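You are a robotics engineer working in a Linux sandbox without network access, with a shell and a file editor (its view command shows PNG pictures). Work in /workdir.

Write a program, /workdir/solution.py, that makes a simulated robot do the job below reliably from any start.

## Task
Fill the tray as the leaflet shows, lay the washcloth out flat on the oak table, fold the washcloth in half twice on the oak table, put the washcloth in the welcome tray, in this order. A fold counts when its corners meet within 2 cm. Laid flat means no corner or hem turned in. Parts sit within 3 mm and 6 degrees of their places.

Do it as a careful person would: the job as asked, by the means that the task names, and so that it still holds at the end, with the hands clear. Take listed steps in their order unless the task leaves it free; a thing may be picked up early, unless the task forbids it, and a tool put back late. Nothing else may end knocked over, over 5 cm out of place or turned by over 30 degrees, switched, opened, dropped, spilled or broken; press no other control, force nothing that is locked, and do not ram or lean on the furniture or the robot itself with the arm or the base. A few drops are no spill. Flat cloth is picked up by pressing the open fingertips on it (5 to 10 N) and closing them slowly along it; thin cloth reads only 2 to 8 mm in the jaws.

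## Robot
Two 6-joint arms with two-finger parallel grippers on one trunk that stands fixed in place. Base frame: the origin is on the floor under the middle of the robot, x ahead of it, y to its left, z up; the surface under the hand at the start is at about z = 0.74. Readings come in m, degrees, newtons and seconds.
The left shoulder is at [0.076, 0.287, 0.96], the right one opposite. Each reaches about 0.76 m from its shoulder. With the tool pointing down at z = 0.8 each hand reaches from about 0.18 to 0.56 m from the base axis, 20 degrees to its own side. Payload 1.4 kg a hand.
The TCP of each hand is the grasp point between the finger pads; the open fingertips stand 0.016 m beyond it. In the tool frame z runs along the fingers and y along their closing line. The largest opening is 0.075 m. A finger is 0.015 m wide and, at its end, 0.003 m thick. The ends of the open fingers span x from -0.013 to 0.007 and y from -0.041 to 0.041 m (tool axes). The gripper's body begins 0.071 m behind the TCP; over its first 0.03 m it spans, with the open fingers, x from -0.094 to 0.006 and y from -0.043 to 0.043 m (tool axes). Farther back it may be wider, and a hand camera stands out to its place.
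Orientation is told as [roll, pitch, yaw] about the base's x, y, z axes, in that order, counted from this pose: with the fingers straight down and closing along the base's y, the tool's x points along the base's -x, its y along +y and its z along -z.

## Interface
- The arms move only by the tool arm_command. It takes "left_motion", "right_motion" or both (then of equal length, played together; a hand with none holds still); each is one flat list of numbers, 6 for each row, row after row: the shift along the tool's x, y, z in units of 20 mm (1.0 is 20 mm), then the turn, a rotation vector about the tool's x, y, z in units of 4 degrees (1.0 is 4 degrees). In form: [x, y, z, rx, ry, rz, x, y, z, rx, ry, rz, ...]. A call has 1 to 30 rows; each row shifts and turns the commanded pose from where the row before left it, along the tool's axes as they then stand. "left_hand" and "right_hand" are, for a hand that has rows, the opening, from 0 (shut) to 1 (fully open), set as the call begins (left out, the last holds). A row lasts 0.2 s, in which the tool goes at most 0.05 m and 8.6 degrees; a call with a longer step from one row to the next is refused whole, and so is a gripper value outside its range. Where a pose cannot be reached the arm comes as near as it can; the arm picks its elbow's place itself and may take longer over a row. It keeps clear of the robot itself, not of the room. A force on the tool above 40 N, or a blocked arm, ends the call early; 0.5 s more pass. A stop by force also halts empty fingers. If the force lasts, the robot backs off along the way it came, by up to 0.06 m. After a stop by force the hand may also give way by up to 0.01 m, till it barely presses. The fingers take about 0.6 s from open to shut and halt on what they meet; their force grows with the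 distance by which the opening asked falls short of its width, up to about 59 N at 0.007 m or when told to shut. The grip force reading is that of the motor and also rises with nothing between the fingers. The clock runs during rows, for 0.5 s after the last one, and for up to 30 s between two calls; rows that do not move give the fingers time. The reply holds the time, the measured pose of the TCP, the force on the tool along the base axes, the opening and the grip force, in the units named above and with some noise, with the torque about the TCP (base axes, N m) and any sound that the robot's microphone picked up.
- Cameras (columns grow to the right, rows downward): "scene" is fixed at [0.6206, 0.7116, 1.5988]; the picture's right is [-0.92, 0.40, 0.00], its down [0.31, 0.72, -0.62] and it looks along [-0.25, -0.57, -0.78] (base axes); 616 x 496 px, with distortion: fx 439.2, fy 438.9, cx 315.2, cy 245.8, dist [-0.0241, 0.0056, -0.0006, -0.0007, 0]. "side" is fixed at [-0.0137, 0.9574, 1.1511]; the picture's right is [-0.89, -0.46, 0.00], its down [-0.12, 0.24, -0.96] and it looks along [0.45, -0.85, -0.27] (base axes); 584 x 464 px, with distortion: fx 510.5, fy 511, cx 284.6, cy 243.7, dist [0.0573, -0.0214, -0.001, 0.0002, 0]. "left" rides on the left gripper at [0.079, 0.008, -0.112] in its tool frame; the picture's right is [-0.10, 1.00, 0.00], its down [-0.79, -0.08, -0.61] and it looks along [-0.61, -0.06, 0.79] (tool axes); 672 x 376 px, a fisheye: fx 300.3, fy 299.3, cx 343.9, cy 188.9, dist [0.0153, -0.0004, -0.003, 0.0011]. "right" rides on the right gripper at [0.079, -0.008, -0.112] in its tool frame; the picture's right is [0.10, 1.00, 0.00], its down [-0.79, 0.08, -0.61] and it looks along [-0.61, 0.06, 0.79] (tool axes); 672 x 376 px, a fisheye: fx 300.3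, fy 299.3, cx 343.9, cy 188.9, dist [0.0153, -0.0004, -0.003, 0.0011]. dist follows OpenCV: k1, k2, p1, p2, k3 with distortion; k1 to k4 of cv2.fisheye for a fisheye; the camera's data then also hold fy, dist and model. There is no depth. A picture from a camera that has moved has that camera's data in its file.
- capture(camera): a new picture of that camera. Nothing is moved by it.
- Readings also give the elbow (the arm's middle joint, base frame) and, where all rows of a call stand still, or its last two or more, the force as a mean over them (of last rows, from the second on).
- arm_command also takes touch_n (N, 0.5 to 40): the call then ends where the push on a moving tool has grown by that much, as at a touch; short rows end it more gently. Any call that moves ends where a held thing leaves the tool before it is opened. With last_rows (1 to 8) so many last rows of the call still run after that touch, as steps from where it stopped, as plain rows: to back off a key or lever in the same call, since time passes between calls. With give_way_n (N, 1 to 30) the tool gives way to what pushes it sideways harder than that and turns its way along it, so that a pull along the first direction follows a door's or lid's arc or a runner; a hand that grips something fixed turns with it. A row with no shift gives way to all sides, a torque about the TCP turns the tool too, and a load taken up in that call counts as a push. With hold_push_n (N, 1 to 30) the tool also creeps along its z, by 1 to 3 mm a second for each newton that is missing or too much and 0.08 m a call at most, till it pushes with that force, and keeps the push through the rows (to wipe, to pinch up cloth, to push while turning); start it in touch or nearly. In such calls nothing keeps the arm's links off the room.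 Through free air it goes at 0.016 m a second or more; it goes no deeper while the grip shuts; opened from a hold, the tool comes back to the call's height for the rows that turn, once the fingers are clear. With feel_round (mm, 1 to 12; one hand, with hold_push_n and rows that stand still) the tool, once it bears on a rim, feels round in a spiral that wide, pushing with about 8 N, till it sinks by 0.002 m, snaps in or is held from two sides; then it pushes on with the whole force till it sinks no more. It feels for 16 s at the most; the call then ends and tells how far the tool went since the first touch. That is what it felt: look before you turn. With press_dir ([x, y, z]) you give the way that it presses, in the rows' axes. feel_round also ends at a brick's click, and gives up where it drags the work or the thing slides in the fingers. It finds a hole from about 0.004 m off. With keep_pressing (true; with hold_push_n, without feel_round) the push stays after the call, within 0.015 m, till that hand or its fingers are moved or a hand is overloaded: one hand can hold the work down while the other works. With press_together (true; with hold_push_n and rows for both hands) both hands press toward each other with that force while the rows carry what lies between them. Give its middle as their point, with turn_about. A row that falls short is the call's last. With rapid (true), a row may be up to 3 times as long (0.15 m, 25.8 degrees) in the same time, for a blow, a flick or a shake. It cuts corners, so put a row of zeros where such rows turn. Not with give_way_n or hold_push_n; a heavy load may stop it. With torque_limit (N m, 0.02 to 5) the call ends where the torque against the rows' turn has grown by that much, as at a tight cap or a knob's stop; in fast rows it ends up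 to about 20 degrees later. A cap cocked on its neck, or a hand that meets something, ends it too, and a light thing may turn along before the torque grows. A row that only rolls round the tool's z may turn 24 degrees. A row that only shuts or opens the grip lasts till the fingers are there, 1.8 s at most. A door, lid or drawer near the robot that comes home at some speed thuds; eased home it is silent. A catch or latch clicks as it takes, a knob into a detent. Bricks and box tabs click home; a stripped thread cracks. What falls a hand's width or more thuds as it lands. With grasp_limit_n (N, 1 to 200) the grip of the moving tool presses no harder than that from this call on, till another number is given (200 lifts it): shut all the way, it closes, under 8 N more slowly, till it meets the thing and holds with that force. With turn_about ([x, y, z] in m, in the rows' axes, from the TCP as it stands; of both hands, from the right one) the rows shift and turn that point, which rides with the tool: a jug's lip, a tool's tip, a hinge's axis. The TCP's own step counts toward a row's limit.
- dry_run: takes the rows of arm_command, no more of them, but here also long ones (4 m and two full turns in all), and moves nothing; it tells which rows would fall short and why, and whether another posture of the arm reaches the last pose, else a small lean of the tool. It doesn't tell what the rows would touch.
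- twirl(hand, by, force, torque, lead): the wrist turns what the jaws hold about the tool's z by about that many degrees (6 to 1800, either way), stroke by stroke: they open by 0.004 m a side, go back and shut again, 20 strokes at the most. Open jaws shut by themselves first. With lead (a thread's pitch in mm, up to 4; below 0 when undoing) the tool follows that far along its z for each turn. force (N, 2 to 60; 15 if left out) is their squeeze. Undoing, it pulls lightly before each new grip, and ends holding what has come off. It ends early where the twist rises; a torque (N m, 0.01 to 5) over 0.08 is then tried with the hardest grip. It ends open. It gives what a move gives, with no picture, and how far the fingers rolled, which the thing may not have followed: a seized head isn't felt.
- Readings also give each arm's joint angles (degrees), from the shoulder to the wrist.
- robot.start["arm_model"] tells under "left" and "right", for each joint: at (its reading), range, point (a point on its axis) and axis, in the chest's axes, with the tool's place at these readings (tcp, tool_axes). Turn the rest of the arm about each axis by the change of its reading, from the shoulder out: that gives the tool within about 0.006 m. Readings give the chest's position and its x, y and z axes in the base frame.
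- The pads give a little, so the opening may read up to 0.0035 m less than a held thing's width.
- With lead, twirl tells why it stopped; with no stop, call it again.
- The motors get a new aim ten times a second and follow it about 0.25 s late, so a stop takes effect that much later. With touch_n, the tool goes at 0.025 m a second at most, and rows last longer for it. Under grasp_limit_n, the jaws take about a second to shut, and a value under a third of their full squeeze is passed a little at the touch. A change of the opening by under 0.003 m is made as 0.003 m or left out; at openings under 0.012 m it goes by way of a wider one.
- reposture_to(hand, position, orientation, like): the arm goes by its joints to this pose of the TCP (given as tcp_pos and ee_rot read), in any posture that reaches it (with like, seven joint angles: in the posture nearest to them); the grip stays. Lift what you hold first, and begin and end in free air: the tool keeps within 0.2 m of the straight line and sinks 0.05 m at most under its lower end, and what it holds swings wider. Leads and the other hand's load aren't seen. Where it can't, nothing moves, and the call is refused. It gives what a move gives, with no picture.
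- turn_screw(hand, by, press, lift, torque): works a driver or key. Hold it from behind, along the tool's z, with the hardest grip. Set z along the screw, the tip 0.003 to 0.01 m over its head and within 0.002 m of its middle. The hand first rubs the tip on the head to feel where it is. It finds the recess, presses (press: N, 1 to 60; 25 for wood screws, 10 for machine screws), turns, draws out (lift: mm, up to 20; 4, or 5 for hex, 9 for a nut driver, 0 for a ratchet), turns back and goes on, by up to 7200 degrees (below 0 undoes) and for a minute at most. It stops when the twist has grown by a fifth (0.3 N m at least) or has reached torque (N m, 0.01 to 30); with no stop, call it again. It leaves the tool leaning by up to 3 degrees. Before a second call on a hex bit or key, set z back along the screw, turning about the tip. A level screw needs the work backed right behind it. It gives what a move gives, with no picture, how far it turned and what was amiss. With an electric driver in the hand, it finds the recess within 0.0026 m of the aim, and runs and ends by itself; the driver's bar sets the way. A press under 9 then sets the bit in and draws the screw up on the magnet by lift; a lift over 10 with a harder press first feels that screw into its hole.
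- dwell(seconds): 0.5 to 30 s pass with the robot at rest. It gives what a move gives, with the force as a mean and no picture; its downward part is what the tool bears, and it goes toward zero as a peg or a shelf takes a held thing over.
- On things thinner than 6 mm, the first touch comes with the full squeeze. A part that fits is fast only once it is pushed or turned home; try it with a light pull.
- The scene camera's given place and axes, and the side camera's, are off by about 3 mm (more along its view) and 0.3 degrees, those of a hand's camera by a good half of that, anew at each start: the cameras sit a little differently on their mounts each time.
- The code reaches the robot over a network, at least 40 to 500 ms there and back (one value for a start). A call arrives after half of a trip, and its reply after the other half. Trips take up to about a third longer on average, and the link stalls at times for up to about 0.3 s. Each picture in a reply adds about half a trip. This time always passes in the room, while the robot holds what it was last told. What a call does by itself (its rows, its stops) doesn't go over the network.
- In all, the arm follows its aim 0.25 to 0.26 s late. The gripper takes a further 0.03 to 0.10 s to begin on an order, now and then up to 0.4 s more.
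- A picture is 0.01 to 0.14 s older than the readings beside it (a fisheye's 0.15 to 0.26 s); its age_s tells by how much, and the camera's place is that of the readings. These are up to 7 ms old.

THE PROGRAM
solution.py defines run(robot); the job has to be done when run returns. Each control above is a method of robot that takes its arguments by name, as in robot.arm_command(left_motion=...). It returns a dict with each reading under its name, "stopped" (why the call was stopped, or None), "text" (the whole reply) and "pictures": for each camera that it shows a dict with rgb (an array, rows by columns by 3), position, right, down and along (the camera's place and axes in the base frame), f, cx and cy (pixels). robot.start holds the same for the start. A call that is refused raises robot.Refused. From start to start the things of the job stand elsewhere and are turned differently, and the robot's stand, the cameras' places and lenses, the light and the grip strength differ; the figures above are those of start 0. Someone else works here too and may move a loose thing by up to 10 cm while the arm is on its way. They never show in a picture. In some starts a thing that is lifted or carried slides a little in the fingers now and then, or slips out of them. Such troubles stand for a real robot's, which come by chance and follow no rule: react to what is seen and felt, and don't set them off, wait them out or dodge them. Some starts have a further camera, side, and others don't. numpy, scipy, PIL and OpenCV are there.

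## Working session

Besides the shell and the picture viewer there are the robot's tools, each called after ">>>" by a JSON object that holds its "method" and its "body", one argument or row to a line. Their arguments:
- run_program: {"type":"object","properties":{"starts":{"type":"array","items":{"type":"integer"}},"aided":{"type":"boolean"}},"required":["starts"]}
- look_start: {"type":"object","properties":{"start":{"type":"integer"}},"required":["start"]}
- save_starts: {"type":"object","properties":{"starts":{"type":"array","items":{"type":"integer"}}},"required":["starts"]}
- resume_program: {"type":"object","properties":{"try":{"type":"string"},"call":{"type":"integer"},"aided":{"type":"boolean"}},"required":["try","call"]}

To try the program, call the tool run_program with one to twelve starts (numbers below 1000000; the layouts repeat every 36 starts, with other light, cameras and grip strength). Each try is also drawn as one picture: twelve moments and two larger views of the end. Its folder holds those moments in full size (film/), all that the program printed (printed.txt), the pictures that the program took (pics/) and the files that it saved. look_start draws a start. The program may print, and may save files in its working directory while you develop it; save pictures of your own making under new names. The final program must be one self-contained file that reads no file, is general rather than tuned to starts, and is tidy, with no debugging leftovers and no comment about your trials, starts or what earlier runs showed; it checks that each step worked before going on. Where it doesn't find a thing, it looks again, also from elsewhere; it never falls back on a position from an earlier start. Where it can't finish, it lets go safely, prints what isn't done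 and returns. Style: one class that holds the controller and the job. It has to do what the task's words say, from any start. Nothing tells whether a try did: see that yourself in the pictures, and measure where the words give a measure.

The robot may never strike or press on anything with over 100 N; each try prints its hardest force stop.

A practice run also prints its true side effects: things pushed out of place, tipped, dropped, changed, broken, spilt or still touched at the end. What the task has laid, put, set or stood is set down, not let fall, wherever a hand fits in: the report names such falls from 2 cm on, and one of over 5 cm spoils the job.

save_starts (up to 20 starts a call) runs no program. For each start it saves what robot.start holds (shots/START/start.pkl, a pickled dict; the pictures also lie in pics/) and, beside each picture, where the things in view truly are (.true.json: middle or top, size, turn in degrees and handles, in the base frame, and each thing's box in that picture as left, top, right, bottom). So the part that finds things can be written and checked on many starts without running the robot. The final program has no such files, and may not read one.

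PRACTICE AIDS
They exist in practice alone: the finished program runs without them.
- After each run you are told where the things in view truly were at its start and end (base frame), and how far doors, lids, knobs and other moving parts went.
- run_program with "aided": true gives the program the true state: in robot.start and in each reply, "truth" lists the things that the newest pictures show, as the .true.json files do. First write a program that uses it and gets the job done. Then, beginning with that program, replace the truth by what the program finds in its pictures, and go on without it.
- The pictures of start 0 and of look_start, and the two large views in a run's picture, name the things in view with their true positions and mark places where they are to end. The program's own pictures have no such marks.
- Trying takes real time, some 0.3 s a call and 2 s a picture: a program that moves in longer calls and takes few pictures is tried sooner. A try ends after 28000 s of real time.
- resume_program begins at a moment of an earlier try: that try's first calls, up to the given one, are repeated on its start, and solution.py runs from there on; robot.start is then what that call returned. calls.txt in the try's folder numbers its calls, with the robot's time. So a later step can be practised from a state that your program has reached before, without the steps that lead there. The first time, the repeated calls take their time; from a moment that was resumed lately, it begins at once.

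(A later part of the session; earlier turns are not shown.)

```bash
cd /workdir/dev; sed -n 420,560p src/h_cloth.py; cat src/a_head.py
```

```text
        starts = {hand: grip["point"] for hand, grip in grips.items()}
        pull = np.clip(starts["left"][0] / 2 + starts["right"][0] / 2 - 0.24, 0, None) * ahead
        ends = {hand: far[hand] - pull - 0.034 * ahead - 0.018 * out[hand] for hand in HANDS}

        def path(stations):
            path = [self.abreast({hand: spot(starts[hand] - pull + share * (ends[hand] - starts[hand] + pull), TABLE + height) for hand in HANDS},
                                 {hand: turn(np.radians(roll) * left) @ facing(grips[hand]["yaw"], -5) for hand in HANDS}) for share, height, roll in stations]
            return {hand: [station[hand] for station in path] for hand in HANDS}

        self.haul(path(((0, 0.025, 0), (0.1, 0.05, 0), (0.3, 0.085, 7), (0.5, 0.1, 14), (0.7, 0.085, 25))), 0.02)
        for hand in HANDS:
            found = self.corner(self.look(hand), far[hand] - pull - 0.01 * ahead, ahead, out[hand])
            self.say("far corner", hand, found)
            self.spy.log[-1].update(found=found)
            if found is not None:
                ends[hand] = found - (0.015 + 4 * min(self.width(hand), 0.005)) * ahead - 0.018 * out[hand]
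        spare = size(ends["left"] - ends["right"]) - size(starts["left"] - starts["right"]) - 0.008
        ends = {hand: ends[hand] - spare / 2 * out[hand] + 0.007 * left for hand in HANDS}
        self.haul(path(((0.85, 0.055, 35), (0.94, 0.028, 35))), 0.015)
        [self.look(hand) for hand in HANDS]
        self.report("short")
        self.haul(path(((1, 0.025, 35), (1, 0.016, 35))), 0.01)
        [self.look(hand) for hand in HANDS]
        self.report("over")
        self.let_go(HANDS, 0.03, 0.02 * ahead + 0.02 * UP)

    def fold_across(self, outline):
        """Fold the right end of the once folded cloth onto its left end."""
        middle, ahead, left, depth, length = self.box(outline)
        hand, hem, inset = "left", middle + depth * ahead + 0.006 * UP, 0.015 * left - 0.05 * ahead
        grip = next((grip for grip in self.pinches(hand, hem - length * left + inset, heading(left), 0.042) if abs(grip["yaw"]) < 90), None)
        if not grip:
            raise RuntimeError("the washcloth's end is out of reach")
        found = self.corner(self.hover({hand: grip}, 0.042)[hand], hem - length * left, ahead, -left, 0.02)
        if found is None:
            raise RuntimeError("the washcloth's end is not where it was")
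        start = grip["point"] = found + inset
        self.pinch({hand: grip}, 0.003)
        self.report("pinched")
        target = hem + length * left

        def path(stations):
            end = target - 0.05 * ahead - 0.035 * left
            return {hand: [self.by_tips(hand, spot(start + share * (end - start), TABLE + height), turn(-np.radians(roll) * ahead) @ grip["tool"])
                           for share, height, roll in stations]}

        self.haul(path(((0.1, 0.045, 0), (0.3, 0.085, 9), (0.5, 0.1, 18), (0.7, 0.085, 32))), 0.02)
        found = self.corner(self.look(hand), target, ahead, left)
        self.say("far corner", found)
        self.spy.log[-1].update(found=found)
        target = target if found is None else found
        self.haul(path(((0.85, 0.062, 45), (0.94, 0.036, 45))), 0.015)
        self.look(hand)
        self.report("short")
        self.haul(path(((1, 0.033, 45), (1, 0.024, 45))), 0.01)
        self.look(hand)
        self.report("over")
        self.let_go([hand], 0.035, 0.02 * left + 0.02 * UP)

    def layers(self, outline):
        """How many times a cloth with this outline is neatly folded: 2, 1, or else 0."""
        _, _, _, depth, length = self.box(outline)
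        neat = enclosed(outline) > 0.85 * 4 * depth * length and 0.14 < 2 * depth < 0.17
        return neat * (2 * (0.14 < 2 * length < 0.172) + (0.285 < 2 * length < 0.322))

    def fold_twice(self):
        """Lay the cloth out flat and fold it twice, beginning anew where a fold goes wrong."""
        done = tries = 0
        for _ in range(self.patience):
            corners = None if done else self.flatten()
            try:
                self.fold_across(outline) if done else self.fold_over(corners)
            except RuntimeError as trouble:
                self.say("TROUBLE", trouble)
                self.abandon_cloth()
            outline = self.see_cloth(self.patch((0.45, self.site[1] + 0.07 * done), (0.1, 0.17 - 0.07 * done)), 0.008 + 0.004 * done)
            count = self.layers(outline)
            self.report(f"fold{done + 1}", outline, np.array(self.box(outline)[3:]) * 2000, count)
            if count == 2 and done:
                return
            tries = tries + 1 if done else 0
            done = int(count == 1 and tries < 3)
        raise RuntimeError("the washcloth is not folded")

    def draw_in(self, outline):
        """Take the folded cloth by its closed fold and draw it over the rim into the tray's bay.

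        The hand leans back over the cloth on the way, which keeps the layers from sliding on each other.
        """
        middle, ahead, left, _, length = self.box(outline)
        point, frame = middle - (length - 0.0185) * left + 0.012 * UP, turn([0, 0, self.tray[2]])
        bay = self.tray_points([BAY[0], 0, BAY_FLOOR])
        x, y, _ = (point - bay) @ frame
        stations = [(point + 0.012 * UP - 0.01 * left, 0, 10)] * int(y > 0.15) + [(bay + frame @ [share * x, run, rise], -swing * x, 40) for share, run, rise, swing in (
            (0.4, 0.24, 0.04, 180), (0.05, 0.17, 0.058, 100), (0, 0.12, 0.06, 20), (0, 0.05, 0.052, 0), (0, -0.01, 0.03, 0),
            (0, -0.04, 0.015, 0)) if run < max(y - 0.02, -0.03)]

        def poses(grip):
            square = turn(np.radians(-heading(ahead)) * UP) @ grip["tool"]
            return [(station, frame @ turn(np.radians(yaw) * UP) @ turn([-np.radians(roll), 0, 0]) @ square) for station, yaw, roll in stations]

        grips = [grip for hand in HANDS for grip in self.pinches(hand, point, heading(left), 0.073, (0, -15, 15)) if abs(grip["yaw"]) < 90]
        for grip in grips:
            station, tool = poses(grip)[-1]
            grip["cost"] += 6 * size(twist(self.by_tips(grip["hand"], station, tool)[1] @ tool.T)) + 8 * size((bay - self.arm[grip["hand"]]["base"])[:2])
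        if not grips:
            raise RuntimeError("the washcloth's fold is out of reach")
        grip = min(grips, key=lambda grip: grip["cost"])
        hand = grip["hand"]
        beyond = self.hem(self.hover({hand: grip}, 0.073)[hand], point - 0.0185 * left, -left, 0.02)
        if beyond is None:
            raise RuntimeError("the washcloth's fold is not where it was")
        grip["point"] = point - beyond * left
        self.pinch({hand: grip}, 0.006)
        self.report("pinched", None, hand, np.degrees(np.arcsin(grip["tool"][2, 0])), x, y)
        if self.width(hand) < 0.008:
            raise RuntimeError("the fingers have not caught all layers of the washcloth")
        self.haul({hand: [self.by_tips(hand, *pose) for pose in poses(grip)]}, 0.015)
        self.report("in", None, np.degrees(twist(self.pose(hand)[1] @ poses(grip)[-1][1].T)).round())
        self.let_go([hand], 0.06)

    def stow(self):
        """Put the folded cloth into the tray's bay."""
        about = self.patch((0.45, self.site[1] + 0.07), 0.1)
        for attempt in range(self.patience):
            self.refind_tray()
            outline = self.see_cloth(about, 0.018 if attempt else 0.012)
            beyond = (abs(self.tray_local(outline)[:, :2] - (BAY[0], 0)) - BAY[1:]).max()
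            self.report("stowed" if attempt else "before", outline, np.array(self.box(outline)[3:]) * 2000, beyond, heading(self.box(outline)[1]))
            if beyond < 0.004 * attempt:
                return
            try:
                self.draw_in(outline)
                about = self.patch(self.tray_points([BAY[0], 0, 0]), 0.11)
            except RuntimeError as trouble:
                self.say("TROUBLE", trouble)
                self.abandon_cloth()
        raise RuntimeError("the washcloth is not in the tray")
"""Fill the welcome tray as its leaflet shows, then flatten, fold and stow the washcloth."""
import itertools

import cv2
import numpy as np
from scipy import ndimage, optimize
from scipy.spatial.transform import Rotation

HANDS = ("left", "right")
OTHER = {"left": "right", "right": "left"}
JOINTS = [0, 1, 3, 4, 5, 6]          # the six real joints among the seven readings
STIFFNESS = np.array([80.0, 80, 80, 10, 10, 10])  # of the joints, N m per radian
UP = np.array([0.0, 0.0, 1.0])
TABLE = 0.74                         # height of the table top
CLUTTER = 0.085                      # nothing loose on it stands higher
JAW = 0.075                          # largest opening
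PLATE = (0.16, 0.433, 0.861)         # front, half width and top of the plate that carries the arms
TIP = 0.016                          # fingertips beyond the TCP
RELEASE = 0.004                      # how far each finger opens to let a part go
VASE_HEIGHT = 0.048
CLOTH = 0.297                        # side of the washcloth
STEP = 0.002                         # fineness of its outlines
MARKED = 0.5                         # how much a mark stands out from its rim at the least, as a logarithm
SURE, FAIR = 0.5, 0.3                # how well an outline has to match when found and when followed

# The tray, in its own frame: origin under its middle, x toward the row of holes.
TRAY_HALF = (0.150, 0.105)
TRAY_TOP = 0.022
BAY = (-0.047, 0.0965, 0.0987)       # x of the middle, half sizes
BAY_FLOOR = 0.006
RECESS = (0.0746, 0.0169, 0.0267)
HOLE_X, HOLE_R = 0.122, 0.0151
HOLE_Y = (0.0700, 0.0231, -0.0238, -0.0701)

# What an arm's readings may be off by: joint zeros, give under gravity, play, base and hand offsets.
FLAW_MEAN = np.r_[np.zeros(6), 0.001, 0.0003, 0.012, 0.012, 0.002, 0.001, 0, 0, -0.005, 0, -0.014, np.zeros(6)]
FLAW_SPREAD = np.r_[0.015, 0.015, 0.015, 0.045, 0.035, 0.04, 0.0003, 0.0005, 0.006, 0.006, 0.002, 0.001,
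                    0.012, 0.005, 0.004, 0.005, 0.007, 0.0015, 0.0015, 0.002, 0.003, 0.003, 0.003]

# The hand's shape in its tool frame: points on a finger (y from its pad) and balls (x, y, z, radius).
FINGER = np.array([[0, 0, 0.016], [0, 0.003, 0.016], [0.007, 0.004, 0.009], [-0.013, 0.003, 0.007], [0.008, 0, -0.005],
                   [0.008, 0.007, -0.02], [-0.012, 0.006, -0.01], [-0.033, 0.005, -0.02], [-0.033, 0, -0.02],
                   [0.009, 0.016, -0.043], [-0.02, 0.01, -0.04], [-0.05, 0.008, -0.043], [0.01, 0.026, -0.066],
                   [-0.03, 0.02, -0.066], [-0.07, 0.015, -0.066]])
BALLS = np.array([[x, y, -0.089, 0.02] for x in (-0.076, -0.044, -0.012) for y in (-0.025, 0, 0.025)]
                 + [[-0.044, 0, -0.13, 0.035], [-0.044, 0, -0.17, 0.042], [0.01, 0, -0.125, 0.012],
                    [0.045, 0, -0.125, 0.012], [0.09, 0, -0.122, 0.025]])
GUARD = 0.004 + np.repeat([0, 0.027, 0.01, 0, -0.008], [30, 9, 2, 3, 5])  # what the robot keeps between these and its body


def turn(vector):
    """Rotation matrix (or matrices) of a rotation vector in radians."""
    return Rotation.from_rotvec(vector).as_matrix()


def twist(matrix):
    """Rotation vector of a rotation matrix."""
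    return Rotation.from_matrix(matrix).as_rotvec()


def facing(yaw, pitch=0.0, roll=0.0):
    """Tool axes for angles in degrees; a pitch below zero points the fingers forward."""
    angles = np.stack(np.broadcast_arrays(roll, pitch, yaw), -1)
    return Rotation.from_euler("xyz", angles, degrees=True).as_matrix() * [-1, 1, -1]


def unit(vector):
    vector = np.asarray(vector, float)
    return vector / (np.linalg.norm(vector, axis=-1, keepdims=True) + 1e-12)


def size(vector):
    return np.linalg.norm(vector, axis=-1)


def heading(vector):
    """Direction of a vector in the table's plane, in degrees."""
    return np.degrees(np.arctan2(vector[1], vector[0]))


def toward(degrees):
    """Level unit vector of a heading."""
    angle = np.radians(degrees)
    return np.stack([np.cos(angle), np.sin(angle), 0 * angle], -1)


def wrap(degrees, period=360):
    return (degrees + period / 2) % period - period / 2


def spot(xy, z):
    return np.array([xy[0], xy[1], z])


def ramp(value, low, high):
    return np.clip((value - low) / (high - low), 0, 1)


def enclosed(outline):
    """Area inside a level outline, above zero if it runs counterclockwise."""
    x, y = outline[:, 0], outline[:, 1]
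    return (x @ np.roll(y, -1) - y @ np.roll(x, -1)) / 2


def shape(profile, balls, grip, square=False, crown=None, mark=None):
    """A mesh of stacked rings from rows (z, half length, half width, tinted up to the next row), all in mm.

    balls cover the part; grip is the height at which it is held; crown is the radius and the heights of an
    untinted head that may hide the rest; mark is the height and radius of a round spot on top, and the tint it lacks.
    """
    rows = np.concatenate([np.linspace(a, [*b[:3], a[3]], int(size(np.subtract(a, b)[:3]) / 6) + 1, endpoint=False)
                           for a, b in zip(profile, profile[1:])] + [profile[-1:]])
    circle = toward(np.arange(32) * 11.25)
    ring = np.clip(circle * 2 ** 0.5, -1, 1) if square else circle
    mesh = ring * rows[:, None, [1, 2, 0]] + rows[:, :1, None] * UP
    head = None if crown is None else np.concatenate([circle * crown[0] + z * UP for z in crown[1:]]) / 1000
    return dict(mesh=mesh / 1000, tinted=rows[:-1, 3] > 0, balls=np.array(balls) / 1000, grip=grip / 1000,
                crown=head, square=square, mark=mark and (mark[0] / 1000, mark[1] / 1000, mark[2]))


FLASK = shape([(0, 0, 0, 1), (0, 14.5, 14.5, 1), (0.6, 15, 15, 1), (22.4, 15, 15, 0), (47, 15, 15, 1), (56, 15, 15, 1),
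               (61, 12.8, 12.8, 1), (64, 9.5, 9.5, 0)],
              [(0, 0, 12, 15), (0, 0, 30, 15), (0, 0, 48, 15), (0, 0, 69, 10)], 48, crown=(9.5, 64, 78))
VASE = shape([(0, 0, 0, 1), (0, 12.5, 12.5, 1), (2.5, 15, 15, 1), (48, 15, 15, 1), (48, 0, 0, 1)],
             [(0, 0, 12, 15), (0, 0, 34, 15)], 37, mark=(48, 4.8, 2))
FLOWER = shape([(0, 0, 0, 1), (0, 2.5, 2.5, 1), (51, 2.5, 2.5, 1), (54, 5.5, 5.5, 1), (62, 5.5, 5.5, 0)],
               [(0, 0, 5, 4), (0, 0, 20, 4), (0, 0, 35, 4), (0, 0, 60, 20)], 64, crown=(18, 62, 66), mark=(64.5, 3.1, 1))
SOAP = shape([(0, 0, 0, 1), (0, 23.5, 13.5, 1), (2.5, 25.7, 15.7, 1), (21.5, 25.7, 15.7, 1), (24, 23.5, 13.5, 1), (24, 0, 0, 1)],
             [(-11, 0, 8, 18), (11, 0, 8, 18)], 17, square=True)
BLOCK = shape([(0, 0, 0, 1), (0, 22, 22, 1), (28, 22, 22, 1), (28, 0, 0, 1)],
              [(x, y, 14, 14) for x in (-10, 10) for y in (-10, 10)], 20, square=True, mark=(28, 3, 2))

# Each part with the mix of redness, blueness and brightness that sets it off, and its seat in the tray.
PARTS = {
    "yellow flask": dict(FLASK, mix=(-0.5, -1, 0), seat=(HOLE_X, HOLE_Y[0], BAY_FLOOR), rim=TRAY_TOP),
    "pink flask": dict(FLASK, mix=(1, 1, 0), seat=(HOLE_X, HOLE_Y[1], BAY_FLOOR), rim=TRAY_TOP),
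    "blue flask": dict(FLASK, mix=(-1, 0.6, -0.2), seat=(HOLE_X, HOLE_Y[2], BAY_FLOOR), rim=TRAY_TOP),
    "vase": dict(VASE, mix=(-0.8, 0, -0.6), seat=(HOLE_X, HOLE_Y[3], BAY_FLOOR), rim=TRAY_TOP),
    "flower": dict(FLOWER, mix=(-1, -0.4, 0), seat=(HOLE_X, HOLE_Y[3], BAY_FLOOR + 0.012), rim=BAY_FLOOR + VASE_HEIGHT),
    "soap": dict(SOAP, mix=(-1.5, -1, 0), seat=(RECESS[0], 0, 0.012), rim=TRAY_TOP),
    "block": dict(BLOCK, mix=None),
}


class Housekeeper:
    """Controller of the two arms, their sight, and the job."""

    def __init__(self, robot):
        self.robot = robot
        self.now = robot.start
        self.arm = {h: self.read_arm(h) for h in HANDS}
        self.flaw = {h: FLAW_MEAN.copy() for h in HANDS}
        self.aim = {h: self.reading(h) for h in HANDS}
        self.mount = {h: self.read_mount(h) for h in HANDS}
        self.dice = np.random.default_rng(0)
        self.last_moved = None
        self.busy = set()
        self.shunned = {hand: [] for hand in HANDS}
        self.backdrop = 1.0
        self.tray = None
        self.sightings = []
        self.things = {}
        self.oak = {}
        self.seated = []
        self.load = None
        self.clues = []
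        self.folded = False
        self.patience = 12
```

```bash
cd /workdir/dev; cat src/b_arm.py src/e_reach.py; cat devtools.py exp/lib.py
```

```text
    # ------------------------------------------------------------------ kinematics

    def read_arm(self, hand):
        """Link lengths and joint ranges from the robot's description of an arm."""
        model = self.robot.start["arm_model"][hand]
        chest = np.array(self.robot.start["chest position"])
        at = np.radians(model["at"])[JOINTS]
        point = np.array(model["point"])[JOINTS] + chest
        roll_axis = unit(model["axis"][6])
        wrist = point[5] + roll_axis * ((point[4] - point[5]) @ roll_axis)
        forearm = point[3] - point[2]
        return dict(
            side=1 if hand == "right" else -1, range=np.radians(model["range"])[JOINTS],
            base=spot(point[0], point[1, 2]), lead=size(point[1, :2] - point[0, :2]),
            upper=size(point[2] - point[1]), fore=size(forearm), link=size(wrist - point[3]),
            kink=at[1] + at[2] - np.arctan2(size(forearm[:2]), forearm[2]),
            wrist=np.array(model["tool_axes"]) @ (wrist - chest - model["tcp"]))

    def read_mount(self, hand):
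        """Place and axes of a hand's camera in its tool frame."""
        picture = self.robot.start["pictures"][hand]
        place, axes = self.reading(hand)
        return axes.T @ (picture["position"] - place), axes.T @ self.given_axes(picture)

    def reading(self, hand):
        roll, pitch, yaw = self.now[hand + "_ee_rot"]
        return np.array(self.now[hand + "_tcp_pos"]), facing(yaw, pitch, roll)

    def chain(self, hand, q):
        """Tool place, tool axes and the points shoulder, elbow, forearm's end and wrist."""
        arm = self.arm[hand]
        q = np.moveaxis(np.asarray(q), -1, 0)[..., None]
        swing = np.degrees(arm["side"] * q[0, ..., 0])
        out, across = toward(swing), toward(swing + 90)
        slope = q[1] + q[2] + q[3]
        shoulder = arm["base"] + arm["lead"] * out
        elbow = shoulder + arm["upper"] * (np.sin(q[1]) * out + np.cos(q[1]) * UP)
        bend = q[1] + q[2] - arm["kink"]
        end = elbow + arm["fore"] * (np.sin(bend) * out + np.cos(bend) * UP)
        link = np.sin(slope) * out + np.cos(slope) * UP
        back = np.cos(slope) * out - np.sin(slope) * UP
        lean, roll = arm["side"] * (np.pi / 2 - q[4]), arm["side"] * q[5]
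        beside = np.cos(lean) * across - np.sin(lean) * link
        axes = np.stack([np.cos(roll) * back + np.sin(roll) * beside, np.cos(roll) * beside - np.sin(roll) * back,
                         np.cos(lean) * link + np.sin(lean) * across], -1)
        wrist = end + arm["link"] * link
        return wrist - axes @ arm["wrist"], axes, (shoulder, elbow, end, wrist), (out, across, back)

    def solve(self, hand, place, axes):
        """Joint angles for tool poses; the elbow is left straight where a pose is too far."""
        arm = self.arm[hand]
        reach = place + axes @ arm["wrist"] - arm["base"]
        swing = np.arctan2(reach[..., 1], reach[..., 0])
        out, across = toward(np.degrees(swing)), toward(np.degrees(swing) + 90)
        along = axes[..., 2]
        slope = np.arctan2((along * out).sum(-1), along[..., 2]) % (2 * np.pi)
        r = size(reach[..., :2]) - arm["lead"] - arm["link"] * np.sin(slope)
        z = reach[..., 2] - arm["link"] * np.cos(slope)
        upper, fore = arm["upper"], arm["fore"]
        bend = np.arccos(np.clip((r * r + z * z - upper ** 2 - fore ** 2) / (2 * upper * fore), -1, 1))
        lift = np.arctan2(r, z) - np.arctan2(fore * np.sin(bend), upper + fore * np.cos(bend))
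        ahead = np.sin(slope)[..., None] * UP - np.cos(slope)[..., None] * out
        lean = np.arcsin(np.clip((along * across).sum(-1), -1, 1))
        roll = np.arctan2((axes[..., 1] * ahead).sum(-1), -(axes[..., 0] * ahead).sum(-1))
        side = arm["side"]
        return np.stack([side * swing, lift, bend + arm["kink"], slope - lift - bend - arm["kink"],
                         np.pi / 2 - side * lean, side * roll], -1)

    def slack(self, hand, q):
        """Degrees to the nearest joint limit or to a straight elbow."""
        arm = self.arm[hand]
        room = np.minimum(q - arm["range"][:, 0], arm["range"][:, 1] - q).min(-1)
        return np.degrees(np.minimum(room, (q[..., 2] - arm["kink"] - 0.1) / 2))

    def within_range(self, hand, q):
        low, high = self.arm[hand]["range"].T
        return np.clip(q, np.maximum(low + 0.005, np.where(np.arange(6) == 2, self.arm[hand]["kink"] + 0.11, -9)), high - 0.005)

    def give(self, hand, q, flaw):
        """How far each joint truly stands from its reading."""
        place, axes, (shoulder, elbow, end, wrist), (out, across, back) = self.chain(hand, q)
        grip = place + axes @ [-0.035, 0, -0.1]
        masses = [(1.47, (shoulder + elbow) / 2), (0.98, (elbow + end) / 2), (0.87, (end + 3 * wrist) / 4), (0.75, grip)]
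        load = [9.8 * sum(m * ((c - pivot) * out).sum(-1) for m, c in masses[k:])
                for k, pivot in enumerate((shoulder, elbow, end))]
        load.append(self.arm[hand]["side"] * (back * np.cross(grip - wrist, -7.35 * UP)).sum(-1))
        load = np.stack(load, -1)
        error = np.zeros(np.shape(q)) + flaw[:6]
        error[..., 1:5] += flaw[6:10] * load
        error[..., 3:5] += flaw[10:12] * np.tanh(load[..., 2:] / 0.05)
        return error

    def true_pose(self, hand, q, flaw=None):
        """Where the tool truly is at these joint readings."""
        flaw = self.flaw[hand] if flaw is None else flaw
        place, axes = self.chain(hand, q + self.give(hand, q, flaw))[:2]
        base, tilt = self.arm[hand]["base"], turn([flaw[15], flaw[16], 0])
        return (place + axes @ flaw[17:20] - base) @ tilt.T + base + flaw[12:15], tilt @ axes @ turn(flaw[20:23])

    def joints_for(self, hand, place, axes):
        """Joint readings at which the tool truly has this pose."""
        flaw = self.flaw[hand]
        base, tilt = self.arm[hand]["base"], turn([flaw[15], flaw[16], 0])
        axes = tilt.T @ axes @ turn(flaw[20:23]).T
        q = self.solve(hand, (place - base - flaw[12:15]) @ tilt + base - axes @ flaw[17:20], axes)
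        readings = q - self.give(hand, q - flaw[:6], flaw)
        straight = q[..., 2] < self.arm[hand]["kink"] + 0.02
        readings[..., 2] = np.where(straight, self.arm[hand]["kink"], readings[..., 2])
        return readings

    def joints(self, hand):
        return self.solve(hand, *self.reading(hand))

    def pose(self, hand):
        """True pose of the tool now."""
        return self.true_pose(hand, self.joints(hand))

    def goal(self, hand):
        """True pose that the tool is commanded to."""
        return self.true_pose(hand, self.solve(hand, *self.aim[hand]))

    def width(self, hand):
        return self.now[hand + "_gripper_width"]

    # ------------------------------------------------------------------ motion

    @staticmethod
    def strides(places, axes, step, degrees):
        """How many rows of this length and turn it takes from each pose to the next."""
        spins = np.degrees(size(twist(axes[1:] @ axes[:-1].transpose(0, 2, 1))))
        return np.maximum(size(np.diff(places, axis=0)) / step, spins / degrees)

    @staticmethod
    def resample(marks, stations, track, **options):
        return np.stack([np.interp(marks, stations, column, **options) for column in track.T], 1)

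    def play(self, tracks, grip=None, **options):
        """Run joint tracks of one or both hands as rows; returns why it stopped early, if it did."""
        count, strides, poses = max(len(track) for track in tracks.values()), [], {}
        tracks = {hand: np.vstack([self.solve(hand, *self.aim[hand]), track] + [track[-1]] * (count - len(track))) for hand, track in tracks.items()}
        for hand, track in tracks.items():
            self.last_moved = hand
            if self.slack(hand, track[-1]) < 0:
                raise RuntimeError(f"a pose is beyond the {hand} arm")
            strides.append(self.strides(*self.chain(hand, track)[:2], 0.046, 8))
        marks = np.concatenate([k + np.linspace(0, 1, int(stride) + 2)[1:] for k, stride in enumerate(np.max(strides, 0))])
        for hand, track in tracks.items():
            poses[hand] = list(zip(*self.chain(hand, self.resample(marks, np.arange(count + 1), track))[:2]))
        for hand, width in (grip or {}).items():
            options[hand + "_hand"] = float(np.clip(width / JAW, 0, 1))
        for first in range(0, len(marks), 30):
            for hand in tracks:
                rows = []
                for place, axes in poses[hand][first:first + 30]:
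                    was, old = self.aim[hand]
                    rows += [*(old.T @ (place - was) / 0.02), *(np.degrees(twist(old.T @ axes)) / 4)]
                    self.aim[hand] = place, axes
                options[hand + "_motion"] = [round(float(value), 5) for value in rows]
            self.now = self.robot.arm_command(**options)
            why = self.now["stopped"] or next((text for key, text in self.now.items() if "out of reach" in key), None)
            for hand in tracks:
                if any(key.startswith(hand + " hand out of reach") for key in self.now):
                    self.shunned[hand].append(self.solve(hand, *self.aim[hand]))
                if why:
                    self.aim[hand] = self.reading(hand)
            if why:
                return why
        return None

    def lines(self, paths, step, stray):
        """Joint tracks that take one or both tools, in step, on straight lines through true poses, or within stray of them."""
        was = {hand: self.goal(hand) for hand in paths}
        tracks = {hand: [] for hand in paths}
        for leg in zip(*paths.values()):
            shifts = {hand: (np.asarray(place, float) - was[hand][0], twist(was[hand][1].T @ (was[hand][1] if axes is None else axes)))
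                      for hand, (place, axes) in zip(paths, leg)}
            count = max(max(size(shift) / step, np.degrees(size(spin)) / min(7.5, 400 * step)) for shift, spin in shifts.values())
            share = np.linspace(0, 1, int(count) + 2)[1:, None]
            for hand, (shift, spin) in shifts.items():
                places, turns = was[hand][0] + share * shift, was[hand][1] @ turn(share * spin)
                tracks[hand].append(self.within_range(hand, self.joints_for(hand, places, turns)))
                if size(self.true_pose(hand, tracks[hand][-1])[0] - places).max() > stray:
                    raise RuntimeError(f"a straight move is beyond the {hand} arm")
                was[hand] = places[-1], turns[-1]
        return {hand: np.concatenate(track) for hand, track in tracks.items()}

    def glide(self, paths, step=0.03, grip=None, rest=0, stray=0.012, **options):
        """Straight moves of one or both tools through lists of true poses."""
        tracks = self.lines(paths, step, stray)
        for hand, track in tracks.items():
            tracks[hand] = np.concatenate([track] + [track[-1:]] * rest)
        return self.play(tracks, None if grip is None else dict.fromkeys(paths, grip), **options)

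    def move(self, hand, place, axes=None, step=0.03, **options):
        return self.glide({hand: [(place, axes)]}, step, **options)

    def hold_still(self, hands, rows=1, width=None, **options):
        """Rows without a move, for the jaws or for pressing."""
        tracks = {hand: np.array([self.within_range(hand, self.solve(hand, *self.aim[hand]))] * rows) for hand in hands}
        return self.play(tracks, None if width is None else dict.fromkeys(hands, width), **options)

    def settle(self, hand, place, axes, within=0.0007, tries=5):
        """Shift the command until the tool is read to be at a place in spite of the joints' friction."""
        for _ in range(tries):
            miss = place - self.pose(hand)[0]
            if size(miss[:2]) < within and abs(miss[2]) < 2.5 * within:
                return
            aim = self.goal(hand)[0]
            if size(aim + miss - place) > 0.012:
                return
            self.steer(hand, [(aim + 0.4 * miss, axes), (aim + 0.8 * miss, axes)])

    def steer(self, hand, path, step=0.03, **options):
        """Straight moves of one tool, which nothing is expected to stop."""
        why = self.glide({hand: path}, step, **options)
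        if why:
            raise RuntimeError(f"the {hand} arm was stopped: {why}")

    def eased(self, hand, place, axes, width=0.02, skip=("arm",)):
        """The least tilt of these tool axes with which a hand is comfortable at a place."""
        tilts = np.array([lean * toward(way) for lean in range(0, 76, 5) for way in range(0, 360, 30)])
        options = turn(np.radians(tilts)) @ axes
        q = self.joints_for(hand, np.asarray(place, float), options)
        room = self.room(hand, q, width, skip, low=True)
        cost = size(tilts) + 4 * np.clip(10 - self.slack(hand, q), 0, None) + 15 * ramp(room, 0.015, 0.005) + 1000 * (room < 0.005)
        return options[cost.argmin()]

    def bearing(self, hand, q, force):
        """Joint aims with which the tool, held up at these readings, pushes with this force."""
        tips = [place + TIP * axes[..., 2] for place, axes, *_ in (self.chain(hand, q), self.chain(hand, q + 1e-4 * np.eye(6)))]
        return q + (tips[1] - tips[0]) @ force / 1e-4 / STIFFNESS
import pickle, time, traceback, copy
NAMES = {'yellow flask': 'monoi flask', 'pink flask': 'lotion flask', 'blue flask': 'bath salts flask', 'vase': 'bud vase', 'flower': 'tiare flower', 'soap': 'guest soap', 'block': 'flower block'}
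HALF = {'vase': .024, 'flower': .0335, 'soap': .012, 'block': .014}


def view_truth(H, name):
    T = H.spy.log[-1].get("truth") or {}
    if NAMES[name] in T and "welcome tray" in H.spy.truth:
        t = H.spy.truth["welcome tray"]
        return H.tray_points((np.array(T[NAMES[name]]["centre"]) - spot(t["centre"], TABLE)) @ turn([0, 0, np.radians(t["yaw"] + 90)]))



RESUME = None


class Spy:
    """Development only: logs every call."""

    def __init__(self, robot):
        self.inner, self.start, self.log, self.calls = robot, robot.start, [], 0
        self.truth = {}
        self.note(robot.start)

    def note(self, reply):
        fresh = {t["name"] + (" top" if "top" in t else ""): t for t in reply.get("truth") or []}
        self.truth.update(fresh)
        return fresh

    def __getattr__(self, name):
        def call(**args):
            self.calls += 1
            try:
                reply = getattr(self.inner, name)(**args)
            except Exception as error:
                self.log.append(dict(n=self.calls, kind=name, args=args, error=str(error)))
                raise
            self.log.append(dict(n=self.calls, kind=name, args=args, truth=self.note(reply),
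                                 reply={k: v for k, v in reply.items() if k not in ("pictures", "truth", "arm_model")}))
            return reply
        call.__name__ = name
        return self.inner.Refused if name == "Refused" else call


class Dev(Housekeeper):
    def __init__(self, robot):
        spy = Spy(robot)
        self.spy, self.tag = spy, ""
        self.notes = open("notes.txt", "w")
        self.first_truth = robot.start.get("truth")
        super().__init__(spy)

    def say(self, *what):
        text = " ".join(np.array2string(w, precision=4, suppress_small=True, max_line_width=200) if isinstance(w, np.ndarray)
                        else f"{w:.4g}" if isinstance(w, float) else str(w) for w in what)
        print(f"[{self.spy.calls} t={self.now['t']:.0f}]", text, file=self.notes, flush=True)

    def look(self, camera):
        view = super().look(camera)
        self.spy.log[-1].update(tag=self.tag, flaw={h: f.copy() for h, f in self.flaw.items()}, width=view.get("width"),
                                tray=None if self.tray is None else np.array(self.tray), camera=camera, mind=self.mind())
        view["n"] = self.spy.calls
        return view

    def mind(self):
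        return copy.deepcopy({k: v for k, v in self.__dict__.items() if k in ("things", "seated", "load", "busy", "tray", "site", "edge")})

    def take(self, plan):
        self.tag = "take " + plan["name"]
        return super().take(plan)

    def insert(self, plan):
        self.tag = "seat " + plan["name"]
        return super().insert(plan)

    def set_down(self, plan, **k):
        self.tag = "lay " + plan["name"]
        return super().set_down(plan, **k)

    def flatten(self):
        self.tag = "flatten"
        return super().flatten()

    def fold_over(self, *a):
        self.tag = "fold1"
        return super().fold_over(*a)

    def fold_across(self, *a):
        self.tag = "fold2"
        return super().fold_across(*a)

    def true_offset(self, name):
        """truth: centre of a part from its seat, mm, and tilt"""
        T = self.spy.truth
        if NAMES[name] not in T: return None
        t = T["welcome tray"]
        c = (np.array(T[NAMES[name]]["centre"]) - spot(t["centre"], TABLE)) @ turn([0, 0, np.radians(t["yaw"] + 90)])
        return np.r_[(c - PARTS[name]["seat"] - HALF.get(name, .039) * UP) * 1000, T[NAMES[name]]["tilt"]].round()

    def sink(self, hand, depth):
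        before = self.true_offset(self.load["name"]) if self.load and self.tag[:4] == "seat" else None
        super().sink(hand, depth)
        if before is not None: self.say("   true", before, "->", self.true_offset(self.load["name"]))

    def search(self, name):
        self.tag = "search " + name
        self.say("search", name)
        return super().search(name)

    def track(self, view, name, *a):
        was = self.things[name]["place"]
        ok = super().track(view, name, *a)
        t = view_truth(self, name)
        self.say("  track", name, ok, ((self.things[name]["place"] - was) * 1000).round(1), "err", None if t is None else ((self.things[name]["place"] + self.things[name]["axes"][:, 2] * HALF.get(name, 0.039) - t) * 1000).round(1))
        return ok

    def check_load(self, *views):
        was = dict(self.load)
        super().check_load(*views)
        self.say("  load", len(views), ((self.load["place"] - was["place"]) * 1000).round(1), np.degrees(twist(self.load["axes"] @ was["axes"].T)).round(1), "w", self.width(was["hand"]) * 1000)

    def play(self, tracks, grip=None, **options):
        mind, first = self.mind(), len(self.spy.log)
        result = super().play(tracks, grip, **options)
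        self.spy.log[first].update(mind=mind)
        self.spy.log[-1].update(tag=self.tag, aim=dict(self.aim), pose={h: self.pose(h) for h in HANDS})
        return result

    def own(self, p):
        T = [t for t in self.first_truth if t["name"] == "welcome tray" and "top" in t][0]["top"]
        return self.tray_points(np.array(p, float) - [T[0] + 0.047, T[1], TABLE])

    def corners(self, camera="scene"):
        self.look(camera)
        return self.own(self.spy.truth["washcloth"]["own_corners"])

    def report(self, what, outline=None, *more):
        C = self.corners()
        if outline is not None:
            self.spy.log[-1].update(outline=outline, cloth_views=[v["n"] for v in self.cloth_views])
        self.spy.log[-1].update(report=what, corners=C)
        self.say(what, *more, "open", self.spy.truth["washcloth"]["lies_open"], "area", "" if outline is None else enclosed(outline) / CLOTH ** 2,
                 ((C - [0, 0, TABLE]) * 1000).round().astype(int).tolist())

    def state(self, hand, what=""):
        p, R = self.pose(hand)
        self.say(what, hand, "pos", p, "aim-read", (self.aim[hand][0] - self.reading(hand)[0]) * 1000, "F", np.array(self.now[hand + "_ft_force"]),
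                 "w", self.width(hand) * 1000, "gf", self.now[hand + "_grip_force"], self.now["stopped"])

    def dump(self):
        state = {k: v for k, v in self.__dict__.items() if k not in ("robot", "spy", "notes", "now")}
        pickle.dump(dict(log=self.spy.log, state=state, start={k: v for k, v in self.spy.start.items()}), open("log.pkl", "wb"))
        print("cpu", round(time.process_time()), "MB", __import__("resource").getrusage(0).ru_maxrss // 1024, "t", self.now["t"], "calls", self.spy.calls)

    def restore(self, run, call):
        old = pickle.load(open(f"/workdir/runs/{run}/log.pkl", "rb"))
        self.spy.start = old["start"]
        self.spy.truth = {}
        for key in ("arm", "mount", "flaw", "tray", "sightings", "first_truth", "oak", "backdrop"):
            if key in old["state"]:
                setattr(self, key, old["state"][key])
        self.__dict__.update([e for e in old["log"] if e["n"] <= call + 1 and "mind" in e][-1]["mind"] if "oak" in old["state"] else {})
        self.aim = dict([e for e in old["log"] if e["n"] <= call and "aim" in e][-1]["aim"])
        self.spy.log = [dict(e, kind="old " + e["kind"]) for e in old["log"] if e["n"] <= call]


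def run(robot):
    if RESUME:
        first, now = pickle.load(open(f"/workdir/runs/{RESUME[0]}/log.pkl", "rb"))["start"], robot.start

        class Shim:
            start = first

            def __getattr__(self, name):
                return getattr(robot, name)
        keeper = Dev(Shim())
        keeper.now = now
        keeper.restore(*RESUME)
        keeper.spy.calls = RESUME[1]
    else:
        keeper = Dev(robot)
    try:
        experiment(keeper)
    except Exception:
        print("\n".join(l for l in traceback.format_exc().splitlines() if not l.startswith("    "))[-500:])
    finally:
        keeper.dump()
def spread_of(H):
    C = H.corners()[:, :2]
    return (np.sort(size(C[:, None] - C)[np.triu_indices(4, 1)]) * 1000).round().astype(int)
```

```bash
cd /workdir/dev; cat src/c_sight.py
```

```text
    # ------------------------------------------------------------------ cameras

    @staticmethod
    def given_axes(picture):
        return Rotation.from_matrix(np.array([picture["right"], picture["down"], picture["along"]]).T).as_matrix()

    def camera_pose(self, hand, place, axes):
        offset, facing_axes = self.mount[hand]
        return place + axes @ offset, axes @ facing_axes

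    def view_of(self, camera, picture):
        """A picture with its camera's true pose and a mask of the pixels that show the room."""
        view = dict(picture, camera=camera, place=np.array(picture["position"]), axes=self.given_axes(picture))
        view["free"] = np.ones(picture["rgb"].shape[:2], bool)
        if camera in HANDS:
            offset, facing_axes = self.mount[camera]
            tool_axes = view["axes"] @ facing_axes.T
            view["q"] = self.solve(camera, view["place"] - tool_axes @ offset, tool_axes)
            view["tool"] = self.true_pose(camera, view["q"])
            view["place"], view["axes"] = self.camera_pose(camera, *view["tool"])
            view["free"] = self.free_pixels(camera, view.setdefault("width", self.width(camera)))
        return view

    def look(self, camera):
        return self.view_of(camera, self.robot.capture(camera=camera)["pictures"][camera])

    def free_pixels(self, hand, width):
        """Pixels of a hand's camera that lie inside its lens circle and beside its gripper."""
        lens = self.robot.start["pictures"][hand]
        view = dict(lens, place=self.mount[hand][0], axes=self.mount[hand][1])
        free = np.zeros(lens["rgb"].shape[:2], np.uint8)
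        cv2.circle(free, (int(lens["cx"]), int(lens["cy"])), 322, 1, -1)
        blade = np.array([[0.007, 0.004, 0.014], [0.009, 0.008, -0.02], [0.010, 0.026, -0.06], [0.010, 0.029, -0.072],
                          [-0.07, 0.02, -0.072], [-0.07, 0, -0.07], [-0.02, 0, 0], [-0.007, 0, 0.016], [0.005, 0, 0.017]])
        for side in (-1, 1):
            outline = self.project(view, (blade + [0, width / 2, 0]) * [1, side, 1])
            cv2.fillPoly(free, [np.round(outline).astype(np.int32)], 0)
        cv2.rectangle(free, (150, 272), (550, free.shape[0]), 0, -1)
        return cv2.erode(free, np.ones((9, 9), np.uint8)) > 0

    @staticmethod
    def project(view, points):
        """Pixels of points in the room."""
        local = (np.asarray(points, float) - view["place"]) @ view["axes"]
        x, y, z, k = local[..., 0], local[..., 1], local[..., 2], view["dist"]
        if view["model"] == "fisheye":
            r = np.hypot(x, y) + 1e-12
            angle = np.arctan2(r, z)
            a2 = angle * angle
            scale = angle * (1 + a2 * (k[0] + a2 * (k[1] + a2 * (k[2] + a2 * k[3])))) / r
            x, y = x * scale, y * scale
        else:
            x, y = x / np.maximum(z, 1e-3), y / np.maximum(z, 1e-3)
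            r2 = np.minimum(x * x + y * y, 2)
            scale = 1 + r2 * (k[0] + r2 * (k[1] + r2 * k[4]))
            x, y = (x * scale + 2 * k[2] * x * y + k[3] * (r2 + 2 * x * x),
                    y * scale + k[2] * (r2 + 2 * y * y) + 2 * k[3] * x * y)
        return np.stack([view["f"] * x + view["cx"], view["fy"] * y + view["cy"]], -1)

    @staticmethod
    def rays(view, pixels):
        """Unit directions in the room of pixels."""
        flat = np.asarray(pixels, float).reshape(-1, 1, 2)
        lens = np.array([[view["f"], 0, view["cx"]], [0, view["fy"], view["cy"]], [0, 0, 1]])
        undo = cv2.fisheye.undistortPoints if view["model"] == "fisheye" else cv2.undistortPoints
        plane = undo(flat, lens, np.array(view["dist"], float))[:, 0]
        return (unit(np.c_[plane, np.ones(len(plane))]) @ view["axes"].T).reshape(np.shape(pixels)[:-1] + (3,))

    def on_level(self, view, pixels, z):
        """Points at height z that pixels show."""
        rays = self.rays(view, pixels)
        return view["place"] + rays * ((z - view["place"][2]) / np.minimum(rays[..., 2:], -1e-3))

    @staticmethod
    def sample(image, pixels):
        """Interpolated values of an image at pixels of any shape; zero outside it."""
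        shape = pixels.shape[:-1]
        flat = pixels.reshape(-1, 2).astype(np.float32)
        grid = np.resize(flat, (-(-len(flat) // 1024), 1024, 2))
        values = cv2.remap(image.astype(np.float32, copy=False), grid, None, cv2.INTER_LINEAR)
        return values.reshape((-1,) + image.shape[2:])[:len(flat)].reshape(shape + image.shape[2:])

    @staticmethod
    def clear(view, pixels):
        """Which of these pixels show the room."""
        limit = np.array(view["free"].shape[::-1]) - 1
        column, row = np.moveaxis(np.clip(np.round(pixels), 0, limit).astype(int), -1, 0)
        return view["free"][row, column] & ((pixels >= 0) & (pixels <= limit)).all(-1)

    @staticmethod
    def level_grid(low, high, z, cell):
        """Points of a level raster; the first index runs along x, the second along y."""
        x, y = np.meshgrid(np.arange(low[0], high[0], cell), np.arange(low[1], high[1], cell), indexing="ij")
        return np.stack([x, y, np.full_like(x, z)], -1)

    def tints(self, view):
        """Per pixel: redness, blueness and brightness, as logarithms relative to the oak."""
        if "tints" not in view:
            log = np.log(cv2.GaussianBlur(view["rgb"].astype(np.float32), (0, 0), 0.7) + 6)
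            tints = np.dstack([log[..., 0] - log[..., 1], log[..., 2] - log[..., 1], log[..., 1]])
            pixels = self.project(view, self.level_grid((0.25, -0.45), (0.7, 0.6), TABLE, 0.01))
            found = self.sample(tints, pixels)[self.clear(view, pixels)]
            oak = found[(abs(found[:, 0] - 0.17) < 0.17) & (abs(found[:, 1] + 0.32) < 0.2) & (found[:, 2] > 4)]
            known = self.oak.setdefault(view["camera"], [])
            if len(oak) > 100:
                known.append(np.median(oak[oak[:, 2] >= np.percentile(oak[:, 2], 40)], 0))
            view["tints"] = tints - np.median(known or [(0.17, -0.3, 5.2)], 0).astype(np.float32)
        return view["tints"]

    # ------------------------------------------------------------------ the tray, and the arms' flaws

    def tray_points(self, local, tray=None):
        """Points of the tray's frame in the room."""
        x, y, yaw = self.tray if tray is None else tray
        return np.asarray(local, float) @ turn([0, 0, yaw]).T + [x, y, TABLE]

    def tray_local(self, points):
        """Points of the room in the tray's frame."""
        return (points - self.tray_points([0, 0, 0])) @ turn([0, 0, self.tray[2]])

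    @staticmethod
    def tray_edges():
        """Points on the edges of the tray's top, their directions off the top, and which are its outline."""
        points, normals, outer = [], [], []
        for (middle, half_x, half_y), sign, step in (((0, 0.1497, 0.1046), 1, 0.006), (BAY, -1, 0.006), (RECESS, -1, 0.004)):
            for nx, ny in ((1, 0), (-1, 0), (0, 1), (0, -1)):
                run = half_y if nx else half_x
                for t in np.linspace(0.004 - run, run - 0.004, int(2 * run / step)):
                    points.append([middle + nx * half_x + abs(ny) * t, ny * half_y + abs(nx) * t, TRAY_TOP])
                    normals.append([sign * nx, sign * ny, 0])
                    outer.append(sign > 0)
        for y, out in itertools.product(HOLE_Y, toward(np.arange(24) * 15.0)):
            points.append(HOLE_R * out + [HOLE_X, y, TRAY_TOP])
            normals.append(-out)
            outer.append(False)
        return np.array(points), np.array(normals, float), np.array(outer)

    @staticmethod
    def slopes(view, blur):
        """Gradients of brightness and of redness, relative to the local level."""
        image = cv2.GaussianBlur(view["rgb"].astype(np.float32), (0, 0), blur)
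        level = cv2.GaussianBlur(image, (0, 0), 6) + 8
        slope = np.stack([cv2.Sobel(image, cv2.CV_32F, 1, 0), cv2.Sobel(image, cv2.CV_32F, 0, 1)], -2) / (8 * level[..., None, :])
        return [slope @ np.float32(mix) * view["free"][..., None] for mix in ([0.4, 0.45, 0.15], [1.3, -1.7, -0.1])]

    def edge_pixels(self, view, points, normals, tangents):
        """Pixels of edge points and the unit normals of those edges in the picture."""
        pixels = self.project(view, points)
        along = self.project(view, points + 1e-3 * tangents) - pixels
        across = unit(along[:, ::-1] * [1, -1])
        off = self.project(view, points + 1e-3 * normals) - pixels
        return pixels, across * np.sign((off * across).sum(1))[:, None]

    @staticmethod
    def peaks(response, offsets):
        """Offset and strength of the best ridge in each column; strength 0 where it lies at an end."""
        best = (response * np.exp(-0.5 * (offsets[:, None] / offsets[-1]) ** 2)).argmax(0)
        height = response[best, np.arange(response.shape[1])]
        weight = np.clip(response - 0.6 * height, 0, None) * (abs(offsets[:, None] - offsets[best]) <= 1.5)
        inside = (best > 0) & (best < len(offsets) - 1)
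        return (weight * offsets[:, None]).sum(0) / (weight.sum(0) + 1e-9), height * inside

    def fit_to_tray(self, view, search=0.0, leeway=(0.015, 0.1)):
        """The camera pose under which the tray's edges match the picture, or None.

        search is how many degrees to hunt around first; leeway is the trust in the given pose (m, rad).
        """
        local, normals, outer = self.tray_edges()
        points, normals = self.tray_points(local), normals @ turn([0, 0, self.tray[2]]).T
        tangents = np.cross(normals, UP)
        against_table = outer & (((view["place"] - points) * normals).sum(1) < 0.01)
        fit = dict(view)

        def response(slopes, pixels, across):
            bright, red = (-(self.sample(slope, pixels) * across).sum(-1) for slope in slopes)
            return np.where(against_table, red, bright)

        if search:
            slopes, best = self.slopes(view, 2.0), -np.inf
            angles = np.radians(np.arange(-search, search + 0.1, 0.5))
            for roll in np.radians(np.arange(-(search // 3), search // 3 + 1) * 2):
                trial = dict(view, axes=view["axes"] @ turn([0, 0, roll]))
                pixels, across = self.edge_pixels(trial, points, normals, tangents)
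                du, dv = ((self.project(dict(trial, axes=trial["axes"] @ turn(d)), points) - pixels) / 0.01
                          for d in ([0.01, 0, 0], [0, 0.01, 0]))
                shifted = pixels + angles[:, None, None, None] * du + angles[:, None, None] * dv
                score = np.tanh(response(slopes, shifted, across) / 0.05).sum(-1)
                if score.max() > best:
                    i, j = np.unravel_index(score.argmax(), score.shape)
                    best, fit["axes"] = score.max(), trial["axes"] @ turn([angles[i], angles[j], 0])
        slopes = self.slopes(view, 0.8)
        prior = np.diag(np.repeat(leeway, 3) ** -2.0)
        for reach in (7, 5, 4, 3, 2.5, 2, 2):
            pixels, across = self.edge_pixels(fit, points, normals, tangents)
            offsets = np.arange(-reach, reach + 0.01, 0.25)
            miss, strength = self.peaks(response(slopes, pixels + offsets[:, None, None] * across, across), offsets)
            seen = self.clear(view, pixels)
            usable = seen & (strength > 0.025)
            effect = np.stack([((self.project(dict(fit, place=fit["place"] + d[:3], axes=turn(d[3:]) @ fit["axes"]), points)
                                 - pixels) * across).sum(1) / 1e-4 for d in np.eye(6) * 1e-4], 1)
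            drift = np.r_[fit["place"] - view["place"], twist(fit["axes"] @ view["axes"].T)]
            weight = usable * 2.0
            for _ in range(6):
                information = effect.T @ (effect * weight[:, None])
                change = np.linalg.solve(information + prior, effect.T @ (weight * miss) - prior @ drift)
                rest = miss - effect @ change
                weight = 2 * usable / (1 + (4 * rest / reach) ** 2)
            fit["place"], fit["axes"] = fit["place"] + change[:3], turn(change[3:]) @ fit["axes"]
        fit["information"], fit["matched"], fit["seen"] = information, (usable & (abs(rest) < 1)).sum(), seen.sum()
        return fit if fit["matched"] > max(70, 0.45 * fit["seen"]) else None

    def spot_tray(self, view):
        """Rough x, y and yaw of the tray from its colour and its dark holes, or None."""
        cell = 0.005
        grid = self.level_grid((0.1, -0.65), (0.85, 0.35), TABLE + TRAY_TOP, cell)
        pixels = self.project(view, grid)
        red, blue, bright = np.moveaxis(self.sample(self.tints(view), pixels), -1, 0)
        seen = self.clear(view, pixels)
        teak = (red > 0.16) & (red < 0.62) & (blue < -0.03) & (bright > -1.7)
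        oak = (abs(red) < 0.1) & (abs(blue) < 0.15) & (bright > -0.6)
        x, y = np.meshgrid(np.arange(-44, 45) * cell, np.arange(-44, 45) * cell, indexing="ij")
        best = (0.3, None)
        for yaw in np.radians(np.arange(-30, 31, 3)):
            beyond = np.maximum(abs(x * np.cos(yaw) + y * np.sin(yaw)) - TRAY_HALF[0], abs(y * np.cos(yaw) - x * np.sin(yaw)) - TRAY_HALF[1])
            inside, ring = np.float32(beyond < 0), np.float32((beyond > 0.005) & (beyond < 0.035))
            score = (cv2.filter2D(np.float32(teak & seen) - np.float32(oak & seen), -1, inside / inside.sum())
                     + cv2.filter2D(np.float32(oak & seen) - np.float32(teak & seen), -1, 0.5 * ring / ring.sum()))
            if score.max() > best[0]:
                best = score.max(), np.r_[grid.reshape(-1, 3)[score.argmax(), :2], yaw]
        return best[1]

    def learn_from(self, view, search=0.0):
        """Fit a hand's picture to the tray and keep it for the calibration."""
        fit = self.fit_to_tray(view, search)
        if fit is not None:
            spread = 4 * np.linalg.inv(fit["information"] + np.eye(6)) + np.diag([0.0005] * 3 + [0.0012] * 3) ** 2
            frame = turn([0, 0, self.tray[2]])
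            self.sightings.append(dict(
                hand=view["camera"], q=view["q"], place=frame.T @ (fit["place"] - self.tray_points([0, 0, 0])),
                axes=frame.T @ fit["axes"], weight=np.linalg.cholesky(np.linalg.inv(spread)).T))
        return fit

    def calibrate(self):
        """The flaws of both arms and the tray's pose that best explain all sightings of the tray."""
        count = len(FLAW_MEAN)
        groups = {hand: {key: np.array([s[key] for s in self.sightings if s["hand"] == hand])
                         for key in ("q", "place", "axes", "weight")} for hand in HANDS}

        def residuals(x):
            parts = [x[3:]]
            for k, (hand, group) in enumerate(groups.items()):
                if len(group["q"]):
                    flaw = FLAW_MEAN + FLAW_SPREAD * x[3 + k * count:3 + (k + 1) * count]
                    place, axes = self.camera_pose(hand, *self.true_pose(hand, group["q"], flaw))
                    seen_axes = turn([0, 0, x[2]]) @ group["axes"]
                    miss = np.c_[self.tray_points(group["place"], x[:3]) - place, twist(seen_axes @ axes.transpose(0, 2, 1))]
                    parts.append((group["weight"] @ miss[..., None]).ravel())
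            return np.concatenate(parts)

        start = np.concatenate([self.tray] + [(self.flaw[hand] - FLAW_MEAN) / FLAW_SPREAD for hand in HANDS])
        scale = np.r_[0.005, 0.005, 0.01, np.ones(2 * count)]
        x = optimize.least_squares(residuals, start, x_scale=scale, loss="soft_l1", f_scale=2.5, max_nfev=12).x
        self.tray = x[:3]
        for k, hand in enumerate(HANDS):
            self.flaw[hand] = FLAW_MEAN + FLAW_SPREAD * x[3 + k * count:3 + (k + 1) * count]
```

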